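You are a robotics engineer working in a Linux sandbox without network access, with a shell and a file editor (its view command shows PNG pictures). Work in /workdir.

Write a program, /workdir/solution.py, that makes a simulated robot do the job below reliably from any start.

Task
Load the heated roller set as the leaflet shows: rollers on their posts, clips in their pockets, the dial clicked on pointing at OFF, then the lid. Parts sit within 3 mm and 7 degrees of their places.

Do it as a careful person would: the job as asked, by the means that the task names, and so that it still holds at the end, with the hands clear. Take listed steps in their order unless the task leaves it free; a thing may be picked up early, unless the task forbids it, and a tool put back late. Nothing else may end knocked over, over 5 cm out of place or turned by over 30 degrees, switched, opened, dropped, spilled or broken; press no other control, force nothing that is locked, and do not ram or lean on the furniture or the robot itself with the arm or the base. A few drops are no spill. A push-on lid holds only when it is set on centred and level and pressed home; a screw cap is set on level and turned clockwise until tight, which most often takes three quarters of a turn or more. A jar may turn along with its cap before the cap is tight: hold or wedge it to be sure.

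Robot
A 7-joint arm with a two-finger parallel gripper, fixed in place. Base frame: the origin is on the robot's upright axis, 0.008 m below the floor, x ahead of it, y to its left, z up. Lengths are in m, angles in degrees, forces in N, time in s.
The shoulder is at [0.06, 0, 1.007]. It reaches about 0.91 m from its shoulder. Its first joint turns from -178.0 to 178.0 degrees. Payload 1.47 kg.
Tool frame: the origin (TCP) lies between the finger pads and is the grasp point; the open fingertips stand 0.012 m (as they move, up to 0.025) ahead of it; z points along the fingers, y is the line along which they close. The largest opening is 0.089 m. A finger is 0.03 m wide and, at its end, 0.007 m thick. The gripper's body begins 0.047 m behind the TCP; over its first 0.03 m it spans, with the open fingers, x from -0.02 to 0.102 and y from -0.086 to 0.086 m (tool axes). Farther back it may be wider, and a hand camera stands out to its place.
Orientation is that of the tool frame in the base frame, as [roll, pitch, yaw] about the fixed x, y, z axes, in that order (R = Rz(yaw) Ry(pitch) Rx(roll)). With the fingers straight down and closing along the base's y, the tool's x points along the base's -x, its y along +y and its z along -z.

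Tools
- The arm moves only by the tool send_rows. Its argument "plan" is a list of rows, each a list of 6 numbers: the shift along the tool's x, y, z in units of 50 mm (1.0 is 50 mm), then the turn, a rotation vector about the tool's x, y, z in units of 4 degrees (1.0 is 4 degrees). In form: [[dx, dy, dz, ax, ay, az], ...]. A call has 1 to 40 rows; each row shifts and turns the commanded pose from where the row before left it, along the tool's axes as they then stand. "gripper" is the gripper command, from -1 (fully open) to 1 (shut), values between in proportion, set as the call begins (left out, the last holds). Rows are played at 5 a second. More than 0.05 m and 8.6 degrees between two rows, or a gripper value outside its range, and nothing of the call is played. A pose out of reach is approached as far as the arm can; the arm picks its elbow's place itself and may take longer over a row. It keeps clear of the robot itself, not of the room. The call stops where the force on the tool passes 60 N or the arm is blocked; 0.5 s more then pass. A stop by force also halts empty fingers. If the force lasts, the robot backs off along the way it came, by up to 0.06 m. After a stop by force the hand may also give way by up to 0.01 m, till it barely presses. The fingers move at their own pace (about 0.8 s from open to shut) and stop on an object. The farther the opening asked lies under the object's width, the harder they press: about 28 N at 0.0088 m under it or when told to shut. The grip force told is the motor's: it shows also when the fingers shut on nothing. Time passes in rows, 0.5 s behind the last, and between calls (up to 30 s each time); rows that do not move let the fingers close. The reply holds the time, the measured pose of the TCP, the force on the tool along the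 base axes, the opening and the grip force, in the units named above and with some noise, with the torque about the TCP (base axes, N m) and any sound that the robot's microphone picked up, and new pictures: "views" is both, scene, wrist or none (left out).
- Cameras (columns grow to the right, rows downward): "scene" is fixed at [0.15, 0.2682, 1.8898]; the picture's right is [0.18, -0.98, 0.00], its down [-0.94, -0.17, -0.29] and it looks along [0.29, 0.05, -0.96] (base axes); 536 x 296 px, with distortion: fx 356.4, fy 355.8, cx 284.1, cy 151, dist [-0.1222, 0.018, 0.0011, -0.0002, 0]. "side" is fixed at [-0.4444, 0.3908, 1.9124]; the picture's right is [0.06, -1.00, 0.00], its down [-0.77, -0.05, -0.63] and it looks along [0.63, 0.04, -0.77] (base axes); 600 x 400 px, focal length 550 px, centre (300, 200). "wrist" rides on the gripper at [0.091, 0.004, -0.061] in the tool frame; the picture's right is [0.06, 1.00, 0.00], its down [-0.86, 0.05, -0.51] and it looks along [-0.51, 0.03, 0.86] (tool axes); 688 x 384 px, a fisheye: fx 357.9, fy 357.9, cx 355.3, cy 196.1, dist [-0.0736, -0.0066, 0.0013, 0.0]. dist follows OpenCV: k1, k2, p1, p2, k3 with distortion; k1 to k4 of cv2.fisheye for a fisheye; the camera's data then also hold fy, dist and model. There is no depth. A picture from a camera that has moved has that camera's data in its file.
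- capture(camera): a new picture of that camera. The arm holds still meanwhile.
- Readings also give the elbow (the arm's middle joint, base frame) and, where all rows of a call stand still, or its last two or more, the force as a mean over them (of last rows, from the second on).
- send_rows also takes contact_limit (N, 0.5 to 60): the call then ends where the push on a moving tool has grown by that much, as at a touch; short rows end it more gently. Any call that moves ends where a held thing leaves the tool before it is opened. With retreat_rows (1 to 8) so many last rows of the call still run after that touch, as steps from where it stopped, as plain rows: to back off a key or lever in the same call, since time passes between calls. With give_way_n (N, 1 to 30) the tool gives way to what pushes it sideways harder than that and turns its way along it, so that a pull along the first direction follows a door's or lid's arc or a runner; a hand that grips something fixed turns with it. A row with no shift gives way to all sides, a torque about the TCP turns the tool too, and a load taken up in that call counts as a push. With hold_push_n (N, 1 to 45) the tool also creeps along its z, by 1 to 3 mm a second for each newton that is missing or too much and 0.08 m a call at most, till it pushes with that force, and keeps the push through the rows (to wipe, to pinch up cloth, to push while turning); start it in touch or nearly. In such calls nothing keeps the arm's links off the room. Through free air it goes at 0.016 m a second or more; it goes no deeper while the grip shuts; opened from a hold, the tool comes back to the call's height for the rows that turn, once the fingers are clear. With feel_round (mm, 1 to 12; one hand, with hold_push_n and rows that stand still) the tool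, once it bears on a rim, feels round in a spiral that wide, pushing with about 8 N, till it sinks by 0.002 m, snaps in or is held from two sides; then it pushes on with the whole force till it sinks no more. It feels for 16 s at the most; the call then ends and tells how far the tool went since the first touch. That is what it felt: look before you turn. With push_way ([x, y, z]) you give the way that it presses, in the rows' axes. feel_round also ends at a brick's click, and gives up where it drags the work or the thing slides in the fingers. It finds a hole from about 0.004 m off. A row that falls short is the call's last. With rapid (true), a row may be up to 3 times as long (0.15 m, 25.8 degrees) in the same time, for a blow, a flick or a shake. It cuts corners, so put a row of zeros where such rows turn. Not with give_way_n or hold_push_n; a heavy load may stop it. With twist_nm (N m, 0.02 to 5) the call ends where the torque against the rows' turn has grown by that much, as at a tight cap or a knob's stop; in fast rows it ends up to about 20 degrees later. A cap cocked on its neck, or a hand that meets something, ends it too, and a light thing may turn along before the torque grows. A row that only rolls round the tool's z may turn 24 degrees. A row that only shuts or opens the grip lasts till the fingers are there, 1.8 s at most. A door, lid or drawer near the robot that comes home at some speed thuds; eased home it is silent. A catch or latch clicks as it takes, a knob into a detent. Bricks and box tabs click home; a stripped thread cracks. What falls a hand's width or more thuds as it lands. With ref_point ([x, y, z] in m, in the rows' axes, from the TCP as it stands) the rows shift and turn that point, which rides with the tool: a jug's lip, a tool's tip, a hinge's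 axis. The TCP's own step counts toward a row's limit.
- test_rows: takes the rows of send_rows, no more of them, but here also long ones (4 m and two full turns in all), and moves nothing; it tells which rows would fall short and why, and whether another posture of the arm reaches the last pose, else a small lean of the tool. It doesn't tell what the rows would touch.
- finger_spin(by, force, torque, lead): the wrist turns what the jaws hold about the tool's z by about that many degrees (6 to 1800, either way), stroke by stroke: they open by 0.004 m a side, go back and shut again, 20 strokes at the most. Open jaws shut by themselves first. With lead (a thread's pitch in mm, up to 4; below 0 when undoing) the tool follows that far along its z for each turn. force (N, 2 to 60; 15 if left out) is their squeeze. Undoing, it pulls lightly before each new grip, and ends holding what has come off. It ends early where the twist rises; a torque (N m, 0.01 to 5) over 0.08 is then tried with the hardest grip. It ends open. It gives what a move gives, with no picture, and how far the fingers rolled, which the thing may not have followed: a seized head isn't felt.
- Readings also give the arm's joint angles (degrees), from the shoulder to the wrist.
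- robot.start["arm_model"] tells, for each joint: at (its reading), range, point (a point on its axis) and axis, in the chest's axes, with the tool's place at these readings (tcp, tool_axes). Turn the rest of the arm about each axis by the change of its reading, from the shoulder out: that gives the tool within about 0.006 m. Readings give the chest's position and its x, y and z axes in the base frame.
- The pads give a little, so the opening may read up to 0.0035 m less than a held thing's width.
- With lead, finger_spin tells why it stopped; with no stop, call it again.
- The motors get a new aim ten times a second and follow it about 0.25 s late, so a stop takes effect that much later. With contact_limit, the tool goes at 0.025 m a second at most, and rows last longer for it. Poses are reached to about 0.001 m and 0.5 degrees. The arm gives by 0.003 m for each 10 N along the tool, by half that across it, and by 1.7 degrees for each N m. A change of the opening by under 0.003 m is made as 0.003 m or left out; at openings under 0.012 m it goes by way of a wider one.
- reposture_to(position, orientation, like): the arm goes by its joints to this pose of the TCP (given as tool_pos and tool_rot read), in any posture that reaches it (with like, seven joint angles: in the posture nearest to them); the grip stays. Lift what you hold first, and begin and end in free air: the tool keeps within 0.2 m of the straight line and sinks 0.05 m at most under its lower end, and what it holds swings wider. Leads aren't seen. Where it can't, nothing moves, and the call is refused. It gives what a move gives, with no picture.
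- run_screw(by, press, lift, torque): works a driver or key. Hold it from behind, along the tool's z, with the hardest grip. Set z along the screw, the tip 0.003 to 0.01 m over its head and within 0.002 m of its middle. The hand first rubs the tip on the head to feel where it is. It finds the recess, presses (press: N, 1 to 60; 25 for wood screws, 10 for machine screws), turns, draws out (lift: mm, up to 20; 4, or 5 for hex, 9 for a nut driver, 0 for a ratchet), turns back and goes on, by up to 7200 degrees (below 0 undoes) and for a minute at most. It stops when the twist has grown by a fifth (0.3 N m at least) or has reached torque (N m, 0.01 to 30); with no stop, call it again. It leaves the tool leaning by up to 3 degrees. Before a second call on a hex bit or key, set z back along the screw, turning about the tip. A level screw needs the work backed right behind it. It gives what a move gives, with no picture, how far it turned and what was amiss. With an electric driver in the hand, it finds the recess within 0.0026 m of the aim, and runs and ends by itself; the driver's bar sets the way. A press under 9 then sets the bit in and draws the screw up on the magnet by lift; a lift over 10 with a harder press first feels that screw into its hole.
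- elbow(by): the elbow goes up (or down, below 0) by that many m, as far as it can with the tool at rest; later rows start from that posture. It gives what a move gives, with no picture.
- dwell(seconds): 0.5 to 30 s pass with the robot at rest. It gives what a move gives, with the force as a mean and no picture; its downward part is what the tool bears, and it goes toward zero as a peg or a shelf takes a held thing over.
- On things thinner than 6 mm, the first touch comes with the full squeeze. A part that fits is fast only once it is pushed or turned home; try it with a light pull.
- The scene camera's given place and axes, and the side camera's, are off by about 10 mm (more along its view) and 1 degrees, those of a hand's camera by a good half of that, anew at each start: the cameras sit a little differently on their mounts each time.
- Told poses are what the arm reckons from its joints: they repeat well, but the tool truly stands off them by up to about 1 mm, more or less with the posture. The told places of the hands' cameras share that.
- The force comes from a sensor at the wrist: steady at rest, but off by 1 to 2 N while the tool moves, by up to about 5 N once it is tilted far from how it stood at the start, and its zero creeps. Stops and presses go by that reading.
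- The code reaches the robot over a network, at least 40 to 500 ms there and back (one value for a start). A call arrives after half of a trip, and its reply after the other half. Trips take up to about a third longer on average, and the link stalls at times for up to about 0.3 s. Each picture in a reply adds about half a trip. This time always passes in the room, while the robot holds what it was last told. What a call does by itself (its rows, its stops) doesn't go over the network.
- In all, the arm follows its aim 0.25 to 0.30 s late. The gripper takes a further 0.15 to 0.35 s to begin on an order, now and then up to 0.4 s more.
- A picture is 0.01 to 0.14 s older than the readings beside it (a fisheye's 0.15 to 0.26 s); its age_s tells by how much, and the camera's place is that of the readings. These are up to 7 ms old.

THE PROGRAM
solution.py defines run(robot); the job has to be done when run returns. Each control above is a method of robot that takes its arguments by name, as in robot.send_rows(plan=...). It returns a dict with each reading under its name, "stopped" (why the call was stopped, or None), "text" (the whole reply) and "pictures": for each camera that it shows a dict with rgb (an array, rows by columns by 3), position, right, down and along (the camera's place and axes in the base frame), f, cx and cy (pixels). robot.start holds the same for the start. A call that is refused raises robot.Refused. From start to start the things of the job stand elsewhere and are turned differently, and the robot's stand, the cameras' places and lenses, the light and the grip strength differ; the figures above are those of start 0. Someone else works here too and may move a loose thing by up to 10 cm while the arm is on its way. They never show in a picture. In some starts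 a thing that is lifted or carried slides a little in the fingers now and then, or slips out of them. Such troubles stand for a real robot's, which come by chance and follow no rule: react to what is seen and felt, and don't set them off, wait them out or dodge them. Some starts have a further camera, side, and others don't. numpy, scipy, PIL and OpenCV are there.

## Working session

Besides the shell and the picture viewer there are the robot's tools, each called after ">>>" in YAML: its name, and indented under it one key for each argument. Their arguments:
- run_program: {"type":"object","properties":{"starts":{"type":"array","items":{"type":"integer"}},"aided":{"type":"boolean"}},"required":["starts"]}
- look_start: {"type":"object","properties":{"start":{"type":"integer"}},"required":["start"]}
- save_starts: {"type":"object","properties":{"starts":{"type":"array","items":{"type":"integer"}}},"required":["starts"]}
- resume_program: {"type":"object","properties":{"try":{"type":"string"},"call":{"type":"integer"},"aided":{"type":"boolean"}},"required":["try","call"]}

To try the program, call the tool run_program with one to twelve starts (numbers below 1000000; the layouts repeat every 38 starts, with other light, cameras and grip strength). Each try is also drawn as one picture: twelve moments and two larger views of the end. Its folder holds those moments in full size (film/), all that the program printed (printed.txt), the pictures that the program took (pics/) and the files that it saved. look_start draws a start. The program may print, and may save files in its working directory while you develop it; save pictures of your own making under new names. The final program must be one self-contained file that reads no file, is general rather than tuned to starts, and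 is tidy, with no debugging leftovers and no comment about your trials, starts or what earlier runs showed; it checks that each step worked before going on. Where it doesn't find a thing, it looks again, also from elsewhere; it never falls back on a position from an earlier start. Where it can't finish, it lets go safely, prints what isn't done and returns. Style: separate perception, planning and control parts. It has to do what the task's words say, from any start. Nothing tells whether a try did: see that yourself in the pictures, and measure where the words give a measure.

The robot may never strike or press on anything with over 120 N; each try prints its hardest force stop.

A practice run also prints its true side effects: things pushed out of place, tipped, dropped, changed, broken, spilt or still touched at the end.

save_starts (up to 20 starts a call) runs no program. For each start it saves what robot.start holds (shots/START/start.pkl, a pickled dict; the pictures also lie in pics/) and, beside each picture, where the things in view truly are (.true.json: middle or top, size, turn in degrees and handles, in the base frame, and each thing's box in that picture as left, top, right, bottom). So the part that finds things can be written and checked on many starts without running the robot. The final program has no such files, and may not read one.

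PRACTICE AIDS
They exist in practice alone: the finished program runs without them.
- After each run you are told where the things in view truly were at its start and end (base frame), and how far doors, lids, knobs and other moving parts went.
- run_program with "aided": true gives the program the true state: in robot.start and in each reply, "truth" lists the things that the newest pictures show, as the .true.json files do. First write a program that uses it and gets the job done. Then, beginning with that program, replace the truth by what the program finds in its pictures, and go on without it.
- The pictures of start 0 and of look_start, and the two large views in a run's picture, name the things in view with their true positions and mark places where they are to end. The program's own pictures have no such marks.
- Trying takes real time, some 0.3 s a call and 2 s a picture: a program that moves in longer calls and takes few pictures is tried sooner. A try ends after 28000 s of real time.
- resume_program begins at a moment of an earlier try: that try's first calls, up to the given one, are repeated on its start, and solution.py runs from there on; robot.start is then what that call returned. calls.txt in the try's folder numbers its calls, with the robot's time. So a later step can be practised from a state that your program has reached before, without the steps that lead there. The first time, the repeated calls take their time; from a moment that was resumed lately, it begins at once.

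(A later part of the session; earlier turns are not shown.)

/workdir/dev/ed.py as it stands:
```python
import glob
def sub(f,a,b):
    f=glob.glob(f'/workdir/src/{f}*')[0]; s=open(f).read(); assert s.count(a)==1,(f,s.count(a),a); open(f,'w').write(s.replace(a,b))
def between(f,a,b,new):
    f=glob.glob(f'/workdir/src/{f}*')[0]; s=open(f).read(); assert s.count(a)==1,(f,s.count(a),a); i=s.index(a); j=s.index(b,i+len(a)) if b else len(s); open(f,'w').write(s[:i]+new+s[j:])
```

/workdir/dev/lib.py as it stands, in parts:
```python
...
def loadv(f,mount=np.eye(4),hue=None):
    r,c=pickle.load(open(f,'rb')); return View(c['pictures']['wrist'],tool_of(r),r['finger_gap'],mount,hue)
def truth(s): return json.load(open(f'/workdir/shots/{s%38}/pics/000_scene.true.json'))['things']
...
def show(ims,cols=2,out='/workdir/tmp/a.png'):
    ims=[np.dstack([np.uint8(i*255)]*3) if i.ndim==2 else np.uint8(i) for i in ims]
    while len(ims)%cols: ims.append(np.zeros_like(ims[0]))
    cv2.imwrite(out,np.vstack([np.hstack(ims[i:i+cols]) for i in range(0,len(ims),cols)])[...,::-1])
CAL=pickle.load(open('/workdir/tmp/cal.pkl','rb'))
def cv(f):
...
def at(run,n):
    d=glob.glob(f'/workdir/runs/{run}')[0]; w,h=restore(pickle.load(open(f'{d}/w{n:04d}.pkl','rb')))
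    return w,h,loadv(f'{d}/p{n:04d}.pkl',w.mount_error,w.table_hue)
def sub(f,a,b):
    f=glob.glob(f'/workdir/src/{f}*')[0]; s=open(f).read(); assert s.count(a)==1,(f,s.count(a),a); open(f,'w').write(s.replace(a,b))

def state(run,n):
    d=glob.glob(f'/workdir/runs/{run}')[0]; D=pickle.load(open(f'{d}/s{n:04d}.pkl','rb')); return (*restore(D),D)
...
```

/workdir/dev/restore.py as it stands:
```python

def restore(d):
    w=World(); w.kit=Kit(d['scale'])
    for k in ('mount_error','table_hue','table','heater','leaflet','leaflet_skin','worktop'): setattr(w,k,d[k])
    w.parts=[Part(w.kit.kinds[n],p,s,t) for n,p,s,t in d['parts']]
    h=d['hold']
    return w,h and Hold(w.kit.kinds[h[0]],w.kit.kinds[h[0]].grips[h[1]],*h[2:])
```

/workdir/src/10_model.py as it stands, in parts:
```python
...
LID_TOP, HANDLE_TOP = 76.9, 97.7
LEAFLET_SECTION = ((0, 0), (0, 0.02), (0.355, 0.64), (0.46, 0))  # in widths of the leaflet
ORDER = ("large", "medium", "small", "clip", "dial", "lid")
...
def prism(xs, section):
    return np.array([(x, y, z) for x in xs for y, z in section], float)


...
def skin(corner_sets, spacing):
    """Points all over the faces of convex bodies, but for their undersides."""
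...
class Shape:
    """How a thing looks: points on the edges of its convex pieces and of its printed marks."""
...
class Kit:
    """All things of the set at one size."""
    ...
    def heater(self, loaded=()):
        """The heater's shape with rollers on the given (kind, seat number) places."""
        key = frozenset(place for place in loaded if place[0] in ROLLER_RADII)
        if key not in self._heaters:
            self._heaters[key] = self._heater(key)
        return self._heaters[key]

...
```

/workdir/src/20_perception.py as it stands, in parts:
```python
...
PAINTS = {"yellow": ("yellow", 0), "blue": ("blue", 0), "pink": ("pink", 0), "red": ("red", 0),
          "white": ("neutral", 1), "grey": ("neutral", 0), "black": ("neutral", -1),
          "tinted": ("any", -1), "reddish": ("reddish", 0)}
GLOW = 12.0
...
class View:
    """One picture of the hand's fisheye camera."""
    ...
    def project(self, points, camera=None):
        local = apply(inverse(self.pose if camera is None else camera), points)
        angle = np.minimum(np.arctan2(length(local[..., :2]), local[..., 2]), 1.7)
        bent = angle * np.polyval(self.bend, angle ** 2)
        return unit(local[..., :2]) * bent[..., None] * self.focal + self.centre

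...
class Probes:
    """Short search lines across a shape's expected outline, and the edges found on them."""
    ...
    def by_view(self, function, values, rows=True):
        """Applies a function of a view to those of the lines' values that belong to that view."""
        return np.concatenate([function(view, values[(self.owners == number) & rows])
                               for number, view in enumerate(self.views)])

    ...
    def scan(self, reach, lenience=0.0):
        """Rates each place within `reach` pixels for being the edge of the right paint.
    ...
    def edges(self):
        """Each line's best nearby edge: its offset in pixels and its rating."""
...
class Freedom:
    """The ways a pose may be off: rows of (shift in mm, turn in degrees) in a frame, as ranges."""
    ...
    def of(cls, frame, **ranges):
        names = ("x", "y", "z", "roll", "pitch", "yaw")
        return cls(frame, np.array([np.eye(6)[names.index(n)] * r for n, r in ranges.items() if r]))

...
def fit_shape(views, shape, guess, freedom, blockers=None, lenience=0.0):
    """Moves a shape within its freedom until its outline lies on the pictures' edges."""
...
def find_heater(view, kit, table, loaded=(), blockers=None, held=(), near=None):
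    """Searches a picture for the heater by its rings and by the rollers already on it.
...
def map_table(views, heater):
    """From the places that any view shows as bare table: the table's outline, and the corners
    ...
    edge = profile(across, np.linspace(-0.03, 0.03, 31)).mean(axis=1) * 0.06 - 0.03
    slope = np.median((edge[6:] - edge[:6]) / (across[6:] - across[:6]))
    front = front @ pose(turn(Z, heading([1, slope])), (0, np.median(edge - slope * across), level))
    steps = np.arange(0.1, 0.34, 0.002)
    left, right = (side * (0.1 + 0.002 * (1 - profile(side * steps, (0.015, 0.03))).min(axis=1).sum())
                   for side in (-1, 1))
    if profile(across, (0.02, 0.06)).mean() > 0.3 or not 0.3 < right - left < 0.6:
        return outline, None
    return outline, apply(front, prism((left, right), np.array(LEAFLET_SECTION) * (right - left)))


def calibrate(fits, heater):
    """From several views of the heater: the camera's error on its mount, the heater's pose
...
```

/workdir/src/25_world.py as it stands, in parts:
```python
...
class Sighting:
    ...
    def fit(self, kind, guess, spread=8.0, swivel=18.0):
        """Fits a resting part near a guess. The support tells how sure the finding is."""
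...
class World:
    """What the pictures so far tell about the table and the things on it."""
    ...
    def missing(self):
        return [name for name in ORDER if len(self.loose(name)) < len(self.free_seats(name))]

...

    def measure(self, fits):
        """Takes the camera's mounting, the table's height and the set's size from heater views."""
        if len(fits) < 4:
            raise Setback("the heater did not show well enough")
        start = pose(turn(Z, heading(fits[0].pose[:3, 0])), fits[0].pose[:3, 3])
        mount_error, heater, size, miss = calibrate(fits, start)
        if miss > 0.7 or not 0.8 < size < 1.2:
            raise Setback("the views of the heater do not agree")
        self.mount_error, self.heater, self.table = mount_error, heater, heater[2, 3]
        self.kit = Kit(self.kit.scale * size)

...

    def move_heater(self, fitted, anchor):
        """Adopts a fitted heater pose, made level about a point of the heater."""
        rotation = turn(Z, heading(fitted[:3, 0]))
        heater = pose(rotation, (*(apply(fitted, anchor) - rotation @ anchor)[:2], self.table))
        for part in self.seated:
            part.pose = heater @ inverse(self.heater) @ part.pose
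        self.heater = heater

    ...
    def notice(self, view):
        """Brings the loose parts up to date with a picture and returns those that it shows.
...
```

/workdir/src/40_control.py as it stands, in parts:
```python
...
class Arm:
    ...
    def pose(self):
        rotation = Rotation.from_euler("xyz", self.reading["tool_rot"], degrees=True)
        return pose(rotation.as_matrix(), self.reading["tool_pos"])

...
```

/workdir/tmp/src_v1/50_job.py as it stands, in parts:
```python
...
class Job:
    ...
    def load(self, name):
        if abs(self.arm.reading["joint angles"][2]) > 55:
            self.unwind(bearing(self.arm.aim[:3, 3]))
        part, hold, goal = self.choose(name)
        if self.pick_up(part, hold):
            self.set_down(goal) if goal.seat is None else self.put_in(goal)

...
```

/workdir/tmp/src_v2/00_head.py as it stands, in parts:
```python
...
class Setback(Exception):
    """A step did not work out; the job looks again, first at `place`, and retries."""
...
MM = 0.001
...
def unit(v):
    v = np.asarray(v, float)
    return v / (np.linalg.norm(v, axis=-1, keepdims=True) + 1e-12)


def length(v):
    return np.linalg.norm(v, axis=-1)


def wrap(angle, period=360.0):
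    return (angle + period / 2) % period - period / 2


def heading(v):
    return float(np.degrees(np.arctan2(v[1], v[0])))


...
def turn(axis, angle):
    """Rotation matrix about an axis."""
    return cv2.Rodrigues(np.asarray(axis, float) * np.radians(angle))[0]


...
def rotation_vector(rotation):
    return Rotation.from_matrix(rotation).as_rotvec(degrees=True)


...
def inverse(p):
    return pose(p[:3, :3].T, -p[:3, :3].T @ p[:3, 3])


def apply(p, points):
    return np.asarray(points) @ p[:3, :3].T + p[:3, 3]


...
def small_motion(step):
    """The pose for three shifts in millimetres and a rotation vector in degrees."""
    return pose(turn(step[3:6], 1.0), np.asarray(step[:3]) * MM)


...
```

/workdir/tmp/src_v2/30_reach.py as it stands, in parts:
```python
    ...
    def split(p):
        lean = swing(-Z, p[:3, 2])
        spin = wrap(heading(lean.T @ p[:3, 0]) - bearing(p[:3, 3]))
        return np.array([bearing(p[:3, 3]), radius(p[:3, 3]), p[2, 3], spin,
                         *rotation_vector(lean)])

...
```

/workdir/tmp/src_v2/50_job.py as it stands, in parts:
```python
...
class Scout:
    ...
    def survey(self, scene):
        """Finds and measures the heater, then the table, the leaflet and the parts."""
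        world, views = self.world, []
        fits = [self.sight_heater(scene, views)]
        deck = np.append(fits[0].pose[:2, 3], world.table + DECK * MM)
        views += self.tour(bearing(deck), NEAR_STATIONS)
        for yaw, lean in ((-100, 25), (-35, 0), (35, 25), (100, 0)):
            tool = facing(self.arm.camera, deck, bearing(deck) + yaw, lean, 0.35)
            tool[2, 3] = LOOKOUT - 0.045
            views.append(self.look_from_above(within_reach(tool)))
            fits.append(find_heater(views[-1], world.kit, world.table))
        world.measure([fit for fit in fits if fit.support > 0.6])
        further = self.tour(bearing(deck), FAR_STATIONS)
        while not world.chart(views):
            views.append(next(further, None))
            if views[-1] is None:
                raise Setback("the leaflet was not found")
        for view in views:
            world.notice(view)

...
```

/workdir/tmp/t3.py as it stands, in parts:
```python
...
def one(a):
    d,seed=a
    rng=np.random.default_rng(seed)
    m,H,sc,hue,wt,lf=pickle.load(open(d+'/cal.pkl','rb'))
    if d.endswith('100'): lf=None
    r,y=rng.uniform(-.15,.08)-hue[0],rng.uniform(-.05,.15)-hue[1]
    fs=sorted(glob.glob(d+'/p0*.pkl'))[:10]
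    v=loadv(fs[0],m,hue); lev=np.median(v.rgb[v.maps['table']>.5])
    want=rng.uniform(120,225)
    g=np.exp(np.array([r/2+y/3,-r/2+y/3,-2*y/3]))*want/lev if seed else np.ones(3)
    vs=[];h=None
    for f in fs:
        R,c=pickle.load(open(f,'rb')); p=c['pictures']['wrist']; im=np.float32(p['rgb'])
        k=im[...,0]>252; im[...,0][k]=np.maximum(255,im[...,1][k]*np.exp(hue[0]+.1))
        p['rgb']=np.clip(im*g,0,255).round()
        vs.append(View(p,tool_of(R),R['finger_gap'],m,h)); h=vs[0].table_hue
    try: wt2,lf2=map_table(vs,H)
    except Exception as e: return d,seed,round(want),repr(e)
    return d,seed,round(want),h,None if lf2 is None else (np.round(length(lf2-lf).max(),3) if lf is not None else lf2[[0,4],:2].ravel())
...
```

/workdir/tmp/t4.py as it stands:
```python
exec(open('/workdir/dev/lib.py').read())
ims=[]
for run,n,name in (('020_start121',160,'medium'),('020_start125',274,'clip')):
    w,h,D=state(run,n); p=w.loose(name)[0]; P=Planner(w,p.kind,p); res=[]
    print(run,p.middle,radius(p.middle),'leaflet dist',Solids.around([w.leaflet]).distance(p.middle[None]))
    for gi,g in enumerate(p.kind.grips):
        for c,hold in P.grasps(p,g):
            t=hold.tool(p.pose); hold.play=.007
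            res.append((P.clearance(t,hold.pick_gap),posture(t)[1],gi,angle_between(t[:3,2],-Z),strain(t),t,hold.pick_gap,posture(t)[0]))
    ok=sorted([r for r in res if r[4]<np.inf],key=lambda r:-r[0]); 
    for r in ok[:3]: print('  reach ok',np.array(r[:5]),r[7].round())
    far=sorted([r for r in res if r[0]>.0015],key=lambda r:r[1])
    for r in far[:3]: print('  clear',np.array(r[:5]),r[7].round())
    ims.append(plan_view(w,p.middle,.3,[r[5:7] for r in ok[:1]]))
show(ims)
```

View /workdir/tmp/a.png

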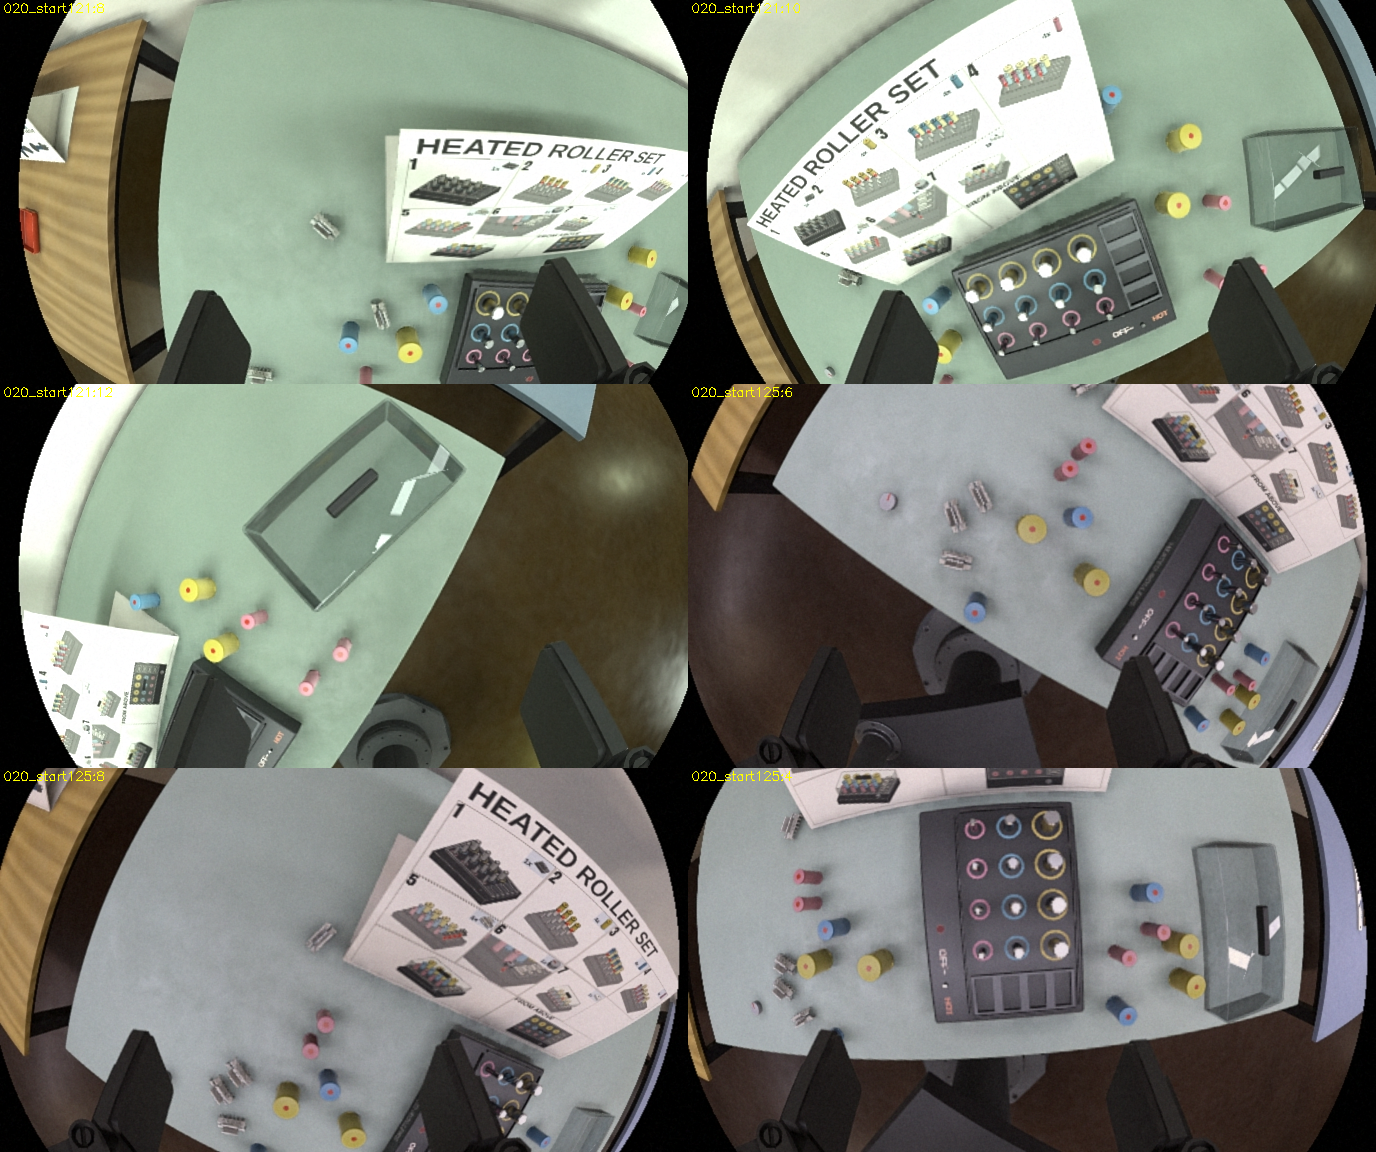

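```bash
cd /workdir && sed -i "s/,160,'medium'/,171,'medium'/; s/,274,'clip'/,288,'clip'/" tmp/t4.py && python tmp/t4.py
```

```text
020_start121 [0.798 0.158 0.767] 0.7544340410430397 leaflet dist [0.025]
  reach ok [-0.002  0.613  0.    60.     0.726] [  -2.   65.    0.   62.   73.   61. -118.]
  reach ok [-0.002  0.613  0.    60.     0.747] [  -2.   65.    0.   61.   73.   61. -119.]
  reach ok [-0.003  0.612  0.    50.     0.547] [  -0.   62.    0.   62.   62.   56. -109.]
  clear [ 0.002  0.656  0.    50.       inf] [  -3.   84.    0.   23.   51.   79. -103.]
  clear [ 0.003  0.685  2.    20.       inf] [ 5. 80.  0. 23. 20. 80. 79.]
  clear [ 0.003  0.685  1.    20.       inf] [ 5. 79.  0. 23. 20. 82. 79.]
020_start125 [0.349 0.646 0.752] 0.707969117806918 leaflet dist [0.024]
  reach ok [-0.001  0.591  0.    10.     1.264] [  69.   54.    0.   72.  -10.   47. -129.]
  reach ok [-0.002  0.624  0.     0.     2.034] [  67.   62.    0.   55.    0.   63. -137.]
  reach ok [-0.004  0.544  0.    50.     0.963] [ 73.  49.   0.  89. -87.  36. 123.]
```

View /workdir/tmp/a.png

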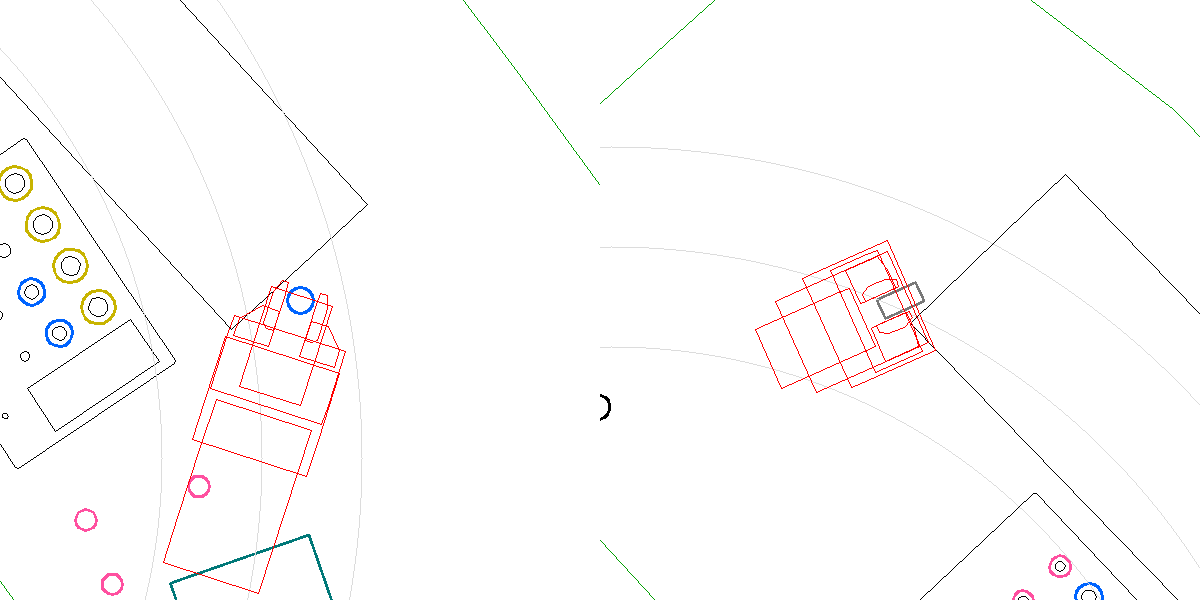

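```bash
cd /workdir && ls runs/020_start121/p01[67]* runs/020_start125/p02[78]*; cat > tmp/t5.py <<'E'
exec(open('/workdir/dev/lib.py').read())
ims=[]
for run,ns in (('020_start121',(10,12,165,171)),('020_start125',(8,10,282,288))):
    w,h,D=state(run,171 if '121' in run else 288)
    for n in ns:
        f=f'runs/{run}/p{n:04d}.pkl'
        if not os.path.exists(f): continue
        v=loadv(f,w.mount_error,w.table_hue); im=np.uint8(v.rgb).copy(); L=w.leaflet
        for a,b in [(0,1),(1,2),(2,3),(3,0),(4,5),(5,6),(6,7),(7,4),(0,4),(2,6)]:
            for q in v.project(np.linspace(L[a],L[b],40)): cv2.circle(im,tuple(q.round().astype(int)),0,(255,0,0),-1)
        ims.append(im)
show(ims)
E
python tmp/t5.py
```

```text
runs/020_start121/p0160.pkl
runs/020_start121/p0163.pkl
runs/020_start121/p0165.pkl
runs/020_start121/p0167.pkl
runs/020_start121/p0169.pkl
runs/020_start121/p0171.pkl
runs/020_start121/p0175.pkl
runs/020_start121/p0177.pkl
runs/020_start121/p0179.pkl
runs/020_start125/p0274.pkl
runs/020_start125/p0277.pkl
runs/020_start125/p0279.pkl
runs/020_start125/p0281.pkl
runs/020_start125/p0283.pkl
runs/020_start125/p0285.pkl
runs/020_start125/p0288.pkl
```

View /workdir/tmp/a.png

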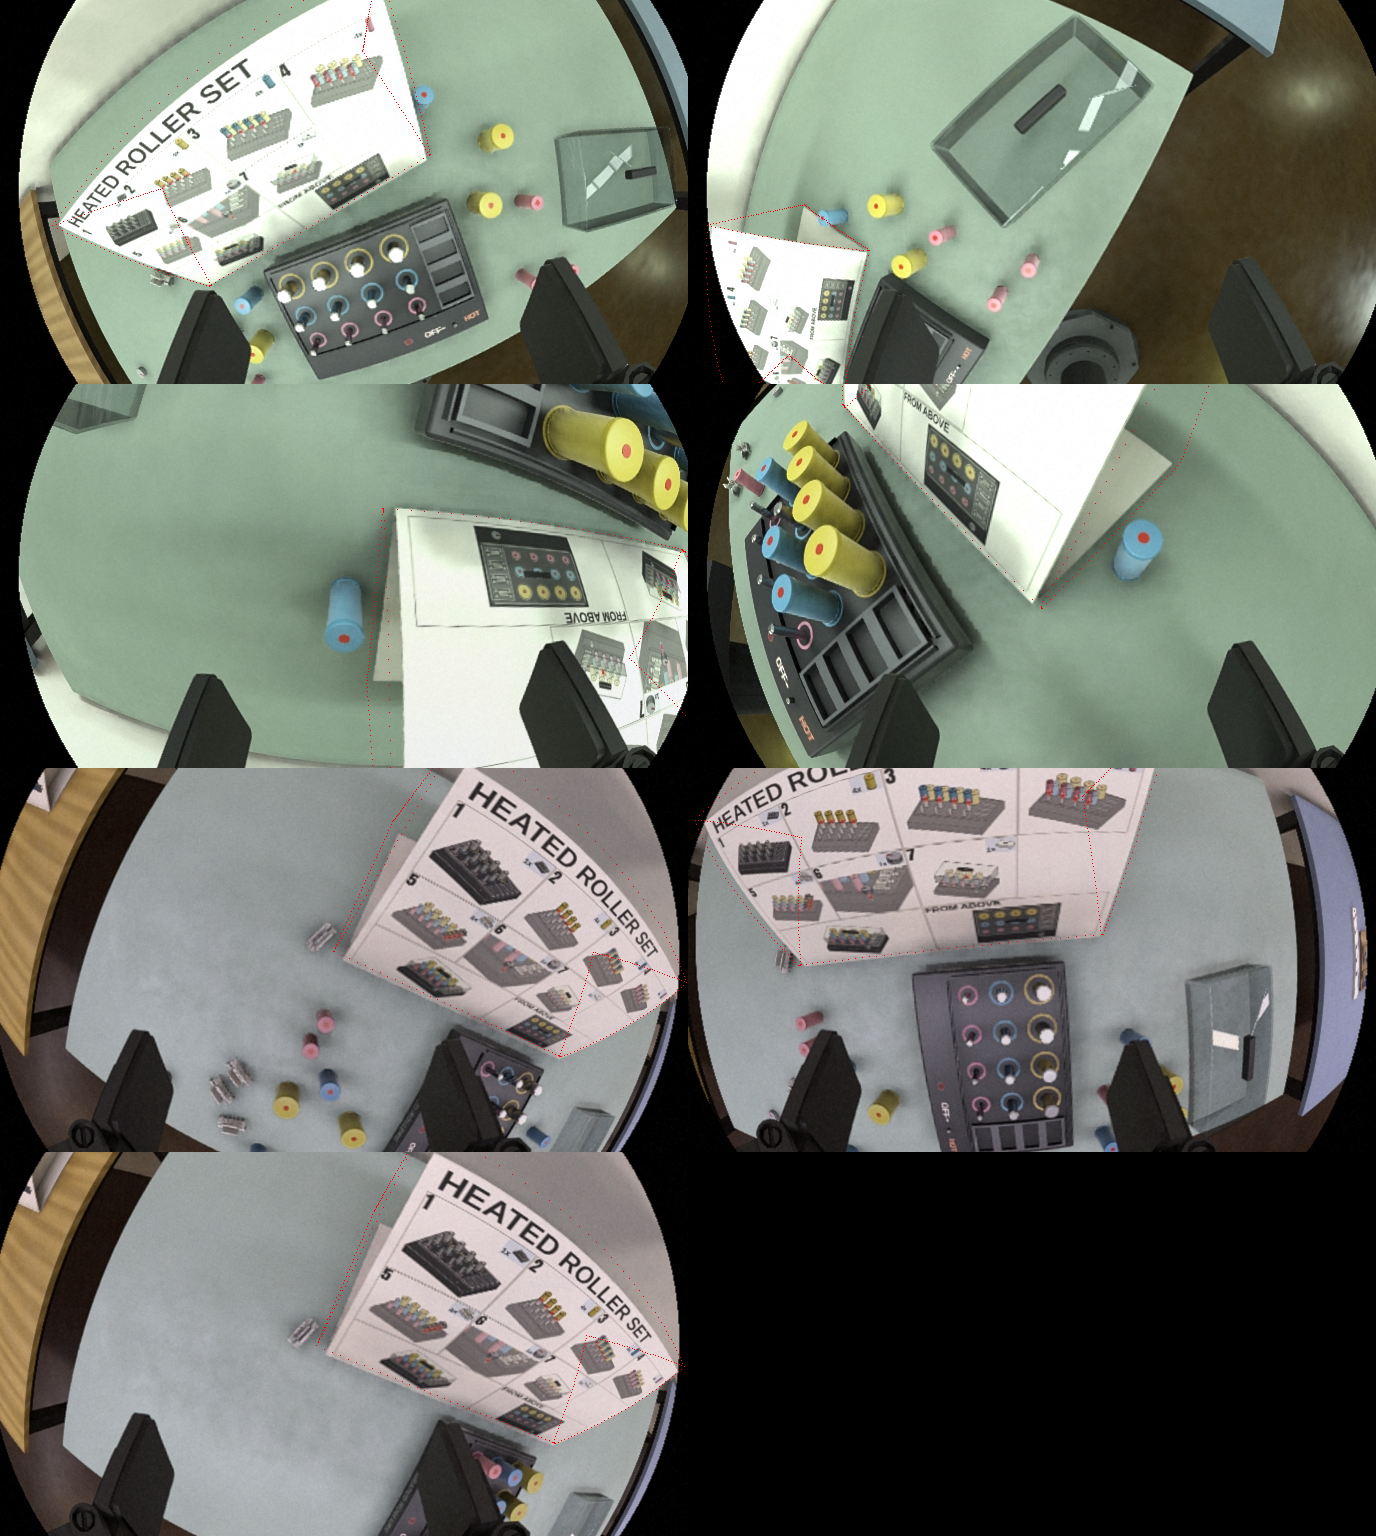

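```bash
cd /workdir && cat > tmp/t6.py <<'E'
exec(open('/workdir/dev/lib.py').read())
ims=[]
def shape(W,y1,z1):
    return Shape([(prism((-W/2,W/2),[(0,0),(0,3),(y1,z1),(y1+2,z1-1)]),'white')],[],1.0,6.0)
for d in sorted(glob.glob('runs/0[12][80]_*')):
    if not os.path.exists(d+'/cal.pkl'): continue
    m,H,sc,hue,wt,lf=pickle.load(open(d+'/cal.pkl','rb'))
    vs=[loadv(f,m,hue) for f in sorted(glob.glob(d+'/p0*.pkl'))[:10]]
    lf=map_table(vs,H)[1]
    W0=length(lf[4]-lf[0])/MM; P0=pose(turn(Z,heading(lf[4]-lf[0])),(lf[0]+lf[4])/2)
    t=time.time()
    fs=[(fit_shape(vs,shape(W,.355*W,.62*W),P0,Freedom.of(P0,x=12,y=6,yaw=1.5)),W) for W in W0-np.arange(-4,30,5)]
    f,W=max(fs,key=lambda a:a[0].support); t=time.time()-t
    p=np.array([W,.355*W,.62*W]); P=f.pose
    for it in range(4):
        Pr=Probes(vs,shape(*p),P,None); Pr.scan(10 if it<2 else 3); o,r=Pr.edges(); q=Pr.own_points
        D=[q*(1,0,0)/p[0],q*(0,1,0)/p[1],q*(0,0,1)/p[2],X*MM,Y*MM,np.cross(Z,q)*np.radians(1)]
        A=np.array([((Pr.by_view(View.project,apply(P,q+e*.1))-Pr.pixels)*Pr.normals).sum(1)*10 for e in D]).T; x=np.zeros(6)
        for sp in (5,2,1,1):
            w=r/(1+((o-A@x)/sp)**2); x=np.linalg.solve(A.T@(A*w[:,None]),A.T@(w*o))
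        p+=x[:3]; P=P@small_motion([x[3],x[4],0,0,0,x[5]])
    print(d[5:],round(W0),round(W),np.array([a.support for a,_ in fs]).round(2),p.round(1),p[1:]/p[0],(inverse(P0)@P)[:2,3]/MM,round(heading((inverse(P0)@P)[:3,0]),1),round(np.median(abs(o-A@x)[r>.3]),2),round(t,1))
E
python tmp/t6.py
```

```text
018_start100 452 456 [0.7  0.7  0.64 0.67 0.64 0.6  0.59] [447.6 154.9 287.7] [0.346 0.643] [-0.232  2.047] 0.1 0.57 0.4
018_start111 458 452 [0.65 0.76 0.77 0.68 0.7  0.71 0.61] [449.2 154.2 284.7] [0.343 0.634] [-0.26   3.018] 0.2 0.53 0.3
018_start77 400 399 [0.71 0.75 0.73 0.68 0.74 0.64 0.63] [393.1 135.7 252.9] [0.345 0.643] [-0.484  1.516] -0.2 0.34 0.3
018_start78 394 393 [0.66 0.78 0.64 0.64 0.68 0.58 0.6 ] [390.2 137.6 247.3] [0.353 0.634] [0.048 1.166] 0.2 0.46 0.5
018_start80 409 408 [0.63 0.73 0.67 0.67 0.65 0.61 0.6 ] [403.4 138.8 257.8] [0.344 0.639] [-0.54   2.898] 0.0 0.49 0.4
018_start89 415 414 [0.73 0.86 0.82 0.71 0.79 0.69 0.69] [408.2 142.1 259.5] [0.348 0.636] [0.027 1.883] 0.1 0.52 0.4
020_start0 460 459 [0.7  0.8  0.71 0.71 0.74 0.71 0.66] [   452.9  -7775.7 -13443.8] [-17.17  -29.686] [-0.606  3.296] 0.2 0.54 0.4
020_start117 443 442 [0.47 0.59 0.49 0.5  0.49 0.47 0.44] [  439.2 17098.3 29322. ] [38.935 66.77 ] [ 5.299 -1.673] 0.0 0.7 0.4
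020_start119 422 421 [0.71 0.83 0.75 0.7  0.72 0.63 0.62] [416.6 141.7 265. ] [0.34  0.636] [-0.361  3.074] 0.0 0.33 0.4
020_start120 423 417 [0.68 0.75 0.77 0.66 0.72 0.68 0.65] [  413.3  5795.9 10528. ] [14.024 25.475] [-0.378  1.843] 0.2 0.54 0.3
020_start121 403 397 [0.54 0.59 0.59 0.5  0.59 0.49 0.46] [398.1 140.1 249. ] [0.352 0.626] [-2.015 -1.327] -0.9 0.65 0.5
020_start122 427 426 [0.69 0.84 0.83 0.65 0.74 0.65 0.65] [420.9 148.6 266.2] [0.353 0.632] [1.155 1.877] 0.0 0.46 0.5
020_start123 420 419 [0.63 0.79 0.78 0.61 0.68 0.64 0.61] [414.3 146.2 263.5] [0.353 0.636] [0.334 1.092] 0.3 0.48 0.4
020_start124 423 422 [0.67 0.8  0.76 0.67 0.69 0.66 0.65] [416.7 146.4 265.5] [0.351 0.637] [0.317 3.488] 0.2 0.48 0.5
020_start125 466 455 [0.49 0.51 0.59 0.61 0.61 0.53 0.54] [448.6 156.5 284.6] [0.349 0.634] [ 7.053 -1.394] 0.1 0.77 0.4
020_start13 412 411 [0.75 0.76 0.69 0.74 0.67 0.63 0.62] [408.1 141.5 261.2] [0.347 0.64 ] [-1.075  1.327] 0.1 0.51 0.4
020_start39 399 398 [0.76 0.84 0.77 0.75 0.78 0.66 0.66] [393.2 135.8 248.9] [0.345 0.633] [-0.707  2.117] -0.3 0.5 0.3
020_start51 416 415 [0.72 0.86 0.82 0.66 0.74 0.68 0.66] [408.9 144.6 257.7] [0.354 0.63 ] [-0.586  2.341] 0.2 0.42 0.4
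```

```bash
cd /workdir && cat > tmp/t7.py <<'E'
exec(open('/workdir/dev/lib.py').read())
import re
for d in sorted(glob.glob('runs/0[12][80]_*')):
    if not os.path.exists(d+'/cal.pkl'): continue
    m,H,sc,hue,wt,lf=pickle.load(open(d+'/cal.pkl','rb'))
    fs=sorted(glob.glob(d+'/p0*.pkl'))[:10]
    vs=[loadv(f,m,hue) for f in fs]; K=Kit(sc)
    out=[]
    for v in vs:
        f=fit_shape([v],K.heater(),H,Freedom.of(H,x=6,y=6,yaw=2)); out.append(f'{length(f.pose[:2,3]-H[:2,3])/MM:.1f}/{wrap(heading(f.pose[:3,0])-heading(H[:3,0])):.1f}' if f.support>.5 else '-')
    L=open(d+'/log.txt').read()
    pk=np.array([[float(x) for x in a.split()] for a in re.findall(r'pick #\d+ s=0.[89]\d d=\[([^\]]*)\]',L)])
    print(d[5:],(m[:3,3]/MM).round(1),rotation_vector(m[:3,:3]).round(1),*out,'pick',np.median(length(pk)).round(1))
E
python tmp/t7.py
```

```text
018_start100 [ 5.1  3.5 15.4] [ 0.2  0.4 -0.7] 0.1/0.0 2.9/-0.0 2.8/-0.2 1.1/-0.0 3.5/0.1 1.9/0.0 0.1/0.0 0.3/-0.0 0.1/-0.0 0.4/-0.0 pick 1.7
018_start111 [-1.6  0.7  7.4] [-0.1  0.1  0.8] 0.1/0.0 1.9/-0.1 2.0/0.0 1.2/0.0 1.9/0.1 1.4/-0.0 0.0/0.1 0.1/0.1 0.1/-0.1 0.1/-0.2 pick 1.2
018_start77 [ 1.2 -0.8  3.2] [-0.1  0.3 -0.8] 0.2/0.1 3.4/0.0 2.2/-0.1 0.3/0.0 2.0/-0.0 1.3/0.1 0.2/-0.0 0.2/-0.0 0.2/-0.1 0.2/-0.1 pick 1.9
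018_start78 [0.3 1.7 4.9] [-0.2  0.4  0.5] 0.1/-0.0 1.7/0.1 1.9/0.1 1.1/-0.0 1.4/0.0 0.4/-0.1 0.3/0.0 0.2/0.0 0.2/-0.0 0.2/0.0 pick 0.9
018_start80 [2.4 3.9 4.5] [-0.1  0.3 -0.2] 0.1/0.0 0.5/-0.0 0.4/-0.0 0.5/0.0 0.6/0.0 0.5/-0.0 0.2/0.0 0.1/-0.0 0.1/0.0 0.2/-0.1 pick 0.5
018_start89 [2.8 4.  2.6] [-0.8 -0.5 -0. ] 0.1/0.0 0.2/0.1 0.4/0.1 0.5/0.0 1.2/0.1 0.1/0.0 0.1/0.0 0.2/0.0 0.2/0.0 0.2/-0.0 pick 0.7
020_start0 [-5.8 -0.6  8.3] [0.1 0.1 0.2] 0.0/0.0 1.4/-0.0 1.6/-0.1 0.2/-0.0 0.5/-0.1 0.3/-0.0 0.2/-0.0 0.2/-0.0 0.1/-0.0 0.1/-0.0 pick 1.2
020_start117 [-2.4  3.5 -4.5] [-0.8 -0.6  1.1] 0.1/-0.1 5.2/-0.0 5.7/0.1 3.1/0.1 9.5/-0.1 4.6/-0.1 0.2/-0.0 0.2/-0.1 0.1/0.0 0.2/-0.1 pick 3.2
020_start119 [ 4.   5.4 -5. ] [ 0.2 -0.3  0.2] 0.1/0.0 1.1/-0.0 0.6/0.1 0.3/0.1 0.5/0.2 0.8/0.1 0.1/0.0 0.2/-0.1 0.1/0.1 0.1/-0.0 pick 0.9
020_start120 [-5.3  1.8 -7.4] [-0.4  0.1  0.3] 0.1/0.1 2.2/0.1 2.0/0.1 0.2/0.1 2.0/0.1 1.6/0.0 0.1/0.0 0.1/-0.0 0.1/-0.0 0.1/-0.0 pick 0.8
020_start121 [-3.2  3.7 18.5] [ 0.2 -0.8  1. ] 0.0/-0.0 5.4/-0.0 5.9/0.1 2.5/0.0 4.7/0.3 3.5/-0.0 0.0/0.0 0.1/-0.0 0.1/-0.0 0.1/-0.1 pick 3.1
020_start122 [-3.1  0.5  1.7] [-0.4  0.6 -0.1] 0.1/-0.0 0.9/0.0 0.6/-0.1 0.4/-0.1 0.6/-0.1 0.9/-0.0 0.3/-0.0 0.2/-0.1 0.2/-0.0 0.3/-0.0 pick 0.6
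020_start123 [ 2.7 -4.3 -3.4] [-0.3 -0.1  0.3] 0.1/-0.0 1.7/0.1 1.9/-0.2 0.5/-0.0 1.7/-0.0 0.8/-0.0 0.3/0.0 0.2/0.0 0.0/-0.0 0.2/-0.1 pick 0.4
020_start124 [ 0.8  2.7 -5.4] [-0.2  0.7  0.2] 0.0/-0.0 0.1/-0.1 0.6/-0.1 0.5/-0.0 0.5/-0.0 0.4/-0.0 0.1/-0.0 0.0/0.0 0.1/-0.0 0.0/-0.0 pick 0.5
020_start125 [4.7 2.7 1. ] [-0.6  0.2  0.5] 0.2/0.0 2.6/0.2 3.1/0.0 1.6/0.0 4.3/-0.1 2.1/-0.1 0.1/0.1 0.1/-0.0 0.2/0.0 0.3/-0.1 pick 1.2
020_start13 [ -1.4  -1.3 -11.2] [ 0.2  0.2 -0.7] 0.1/0.1 1.8/0.0 1.0/0.1 0.3/0.0 0.4/0.1 0.6/0.1 0.1/0.0 0.1/-0.1 0.2/0.1 0.1/0.0 pick 1.4
020_start39 [ 0.  -0.2  1.2] [-0.5  0.2 -0.2] 0.1/0.0 0.9/0.0 1.3/0.0 0.5/0.0 0.0/-0.1 1.0/-0.0 0.1/0.0 0.1/-0.0 0.2/-0.0 0.3/-0.1 pick 0.7
020_start51 [ 5.5  1.5 -7.1] [-0.2 -0.   0. ] 0.0/-0.0 1.1/0.1 0.6/0.0 0.6/-0.0 1.4/-0.0 0.5/-0.1 0.0/-0.0 0.1/-0.0 0.1/0.1 0.1/0.0 pick 0.5
```

```bash
cd /workdir && python - <<'E'
exec(open('dev/ed.py').read())
between('25','    def measure(self, fits):','    def move_heater','''    def measure(self, fits, views):
        """Takes the camera's mounting, the table's height and the set's size from the heater:
        first from the given fits, then from all views that show it."""
        for _ in range(2):
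            fits = [fit for fit in fits if fit.support > 0.6]
            if len(fits) < 4:
                raise Setback("the heater did not show well enough")
            start = pose(turn(Z, heading(fits[0].pose[:3, 0])), fits[0].pose[:3, 3])
            mount_error, heater, size, miss = calibrate(fits, start)
            if miss > 0.7 or not 0.8 < size < 1.2:
                raise Setback("the views of the heater do not agree")
            self.mount_error, self.heater, self.table = mount_error, heater, heater[2, 3]
            self.kit = Kit(self.kit.scale * size)
            for view in views:
                view.pose = view.told @ mount_error
            freedom = Freedom.of(heater, x=12, y=12, z=4, yaw=1.5)
            fits = (fit_shape([view], self.kit.heater(), heater, freedom) for view in views)

    def chart(self, views):
        """Finds the table's outline and the leaflet. Returns whether the leaflet was found."""
        self.worktop, self.leaflet = map_table(views, self.heater)
        if self.leaflet is not None:
            self.leaflet_skin = skin([self.leaflet], 0.01)
            self.leaflet_skin += 0.003 * unit(self.leaflet_skin - self.leaflet.mean(axis=0))
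        return self.leaflet is not None

''')
sub('50','world.measure([fit for fit in fits if fit.support > 0.6])','world.measure(fits, views)')
sub('10','LEAFLET_SECTION = ((0, 0), (0, 0.02), (0.355, 0.64), (0.46, 0))  # in widths of the leaflet',
'''# In widths of the leaflet: the section of its leaning board, then the back edge of its foot.
LEAFLET_SECTION = np.array([(0, 0), (0, 0.007), (0.348, 0.636), (0.353, 0.634), (0.45, 0)])''')
sub('20','''    return outline, apply(front, prism((left, right), np.array(LEAFLET_SECTION) * (right - left)))
''','''    return outline, fit_leaflet(views, front @ pose(position=X * (left + right) / 2), right - left)


def fit_leaflet(views, guess, rough_width):
    """The corners of the leaflet on its stand, from the edges of its board."""
    def corners(width, count=None):
        return prism((-width / 2, width / 2), LEAFLET_SECTION[:count] * width)

    widths, freedom = rough_width - np.arange(0, 0.03, 0.002), Freedom.of(guess, x=14, y=6, yaw=1.5)
    fits = [fit_shape(views, Shape([(corners(width / MM, 4), "paper")], [], 1.0, 6.0), guess, freedom)
            for width in widths]
    best = np.argmax([fit.support for fit in fits])
    trace("leaflet", np.array([fit.support for fit in fits]), widths[best] / MM)
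    return apply(fits[best].pose, corners(widths[best]))
''')
sub('20','''"white": ("neutral", 1), "grey": ("neutral", 0), "black": ("neutral", -1),
          "tinted": ("any", -1), "reddish": ("reddish", 0)}''','''"white": ("neutral", 1), "grey": ("neutral", 0), "black": ("neutral", -1),
          "paper": ("neutral", 0), "tinted": ("any", -1), "reddish": ("reddish", 0)}''')
E
cat > tmp/survey_test.py <<'E'
exec(open('/workdir/dev/lib.py').read())
from multiprocessing import Pool
import re
def one(d):
    global trace
    out=[]
    def trace(t,*a):
        if t=='leaflet': out.append(f'{round(a[1])} {(100*a[0][:11]).round().astype(int)}')
    s=int(d.split('start')[1]); L=open(d+'/log.txt').read(); ns=[int(n) for n in re.findall(r'#(\d+) picture',L[:L.index('survey')])][:10]
    w=World(); vs=[loadv(f'{d}/p{ns[0]:04d}.pkl')]; w.table_hue=vs[0].table_hue
    vs+=[loadv(f'{d}/p{n:04d}.pkl',hue=w.table_hue) for n in ns[1:]]
    w.measure([find_heater(v,w.kit,w.table) for v in vs[:1]+vs[-4:]],vs); w.chart(vs)
    for v in vs: w.notice(v)
    pickle.dump((w.mount_error,w.heater,w.kit.scale,w.table_hue,w.worktop,w.leaflet,w.leaflet_skin,[(p.kind.name,p.pose) for p in w.parts]),open(f'{d}/cal2.pkl','wb'))
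    T=truth(s); e=np.array([min((p.middle-t['centre'] for p in w.parts),key=length) for t in T[1:13]])/MM
    return f"{d[5:]} {w.missing()} m{(w.mount_error[:3,3]/MM).round(1)} H{((w.heater[:3,3]-[*T[0]['centre'][:2],T[0]['foot_top_z'][0]])/MM).round(1)} yaw{wrap(heading(w.heater[:3,0])-T[0]['yaw']):.1f} sc{w.kit.scale*.289/T[0]['size'][0]:.3f} rms{np.sqrt((e[:,:2]**2).sum(1).mean()):.1f} "+out[0]
with Pool(2) as P:
    for r in P.map(one,[d for a in sys.argv[1:] for d in sorted(glob.glob('runs/'+a))]): print(r)
E
python tmp/survey_test.py '018*' '020*'
```

```text
018_start100 [] m[ 5.5  3.5 14.1] H[-0.  -0.3 -0.5] yaw-0.1 sc0.995 rms0.7 448 [74 75 78 81 75 67 68 70 69 69 66]
018_start111 [] m[-2.2  0.6  5.9] H[ 0.3  1.  -1.4] yaw0.0 sc0.996 rms1.1 449 [77 80 86 89 82 72 78 74 85 82 69]
018_start77 [] m[ 3.7 -0.7  3.8] H[ 0.3 -0.9 -0.4] yaw-0.6 sc0.998 rms2.0 393 [79 85 89 92 86 80 82 86 86 83 78]
018_start78 [] m[1.8 3.5 5.1] H[-0.6  0.4 -0.3] yaw0.1 sc0.997 rms1.0 391 [75 80 91 87 72 68 74 77 77 72 72]
018_start80 [] m[2.6 4.7 4.1] H[-0.6  1.  -0.3] yaw0.3 sc0.996 rms0.8 403 [71 76 81 84 75 70 71 73 72 69 66]
018_start89 [] m[2.5 5.2 2.6] H[-0.8  0.1 -0.1] yaw0.2 sc0.995 rms1.1 408 [77 80 84 89 95 87 75 80 86 85 82]
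020_start0 [] m[-4.9  0.5  9.1] H[ 0.2 -1.1  0.6] yaw0.2 sc0.996 rms1.0 452 [74 79 84 88 90 84 77 80 85 86 83]
020_start117 [] m[-5.4  5.2 -0.5] H[-1.8  0.9  1.6] yaw-0.4 sc0.996 rms3.5 433 [75 81 86 86 85 85 81 84 88 88 81]
020_start119 [] m[ 3.4  5.5 -5. ] H[ 0.9 -1.3 -0.8] yaw-0.5 sc0.995 rms2.1 417 [72 81 89 94 88 77 79 80 79 79 73]
020_start120 [] m[-2.8  2.4 -7.3] H[0.7 0.3 0.2] yaw-0.0 sc0.997 rms0.6 416 [80 84 84 89 85 78 75 81 83 80 79]
020_start121 [] m[-4.8  5.2 16.8] H[0.8 0.  0.4] yaw-0.2 sc0.997 rms0.6 395 [79 88 89 78 67 71 77 80 75 71 71]
020_start122 [] m[-2.9  1.4  0.5] H[-0.2 -0.8 -0.8] yaw-0.3 sc0.997 rms1.0 422 [64 80 92 90 79 69 74 77 76 71 68]
020_start123 [] m[ 4.1 -2.9 -3.7] H[ 0.1 -0.3 -0.5] yaw-0.3 sc0.997 rms0.8 414 [69 68 72 86 96 94 79 70 75 71 76]
020_start124 [] m[ 1.   2.1 -5.6] H[-0.8 -1.1  0.2] yaw-0.1 sc0.995 rms1.1 417 [76 80 86 89 86 77 76 79 79 78 74]
020_start125 [] m[3.8 5.6 1.8] H[-0.1 -0.8 -0.5] yaw-0.2 sc0.997 rms0.9 447 [69 69 69 69 69 68 66 67 72 77 88]
020_start13 [] m[ -0.2  -0.3 -11. ] H[-0.4 -0.9  0. ] yaw0.1 sc0.996 rms1.4 408 [79 86 90 84 72 79 85 84 78 71 70]
020_start39 [] m[-0.3  0.1  0.5] H[ 0.3  1.3 -0.3] yaw-0.5 sc0.999 rms1.2 394 [79 84 90 89 80 81 83 85 84 78 77]
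020_start51 [] m[ 4.9  2.9 -7.2] H[-1.9  0.  -1.2] yaw0.3 sc0.995 rms2.2 407 [73 77 83 90 97 92 77 76 79 80 78]
```

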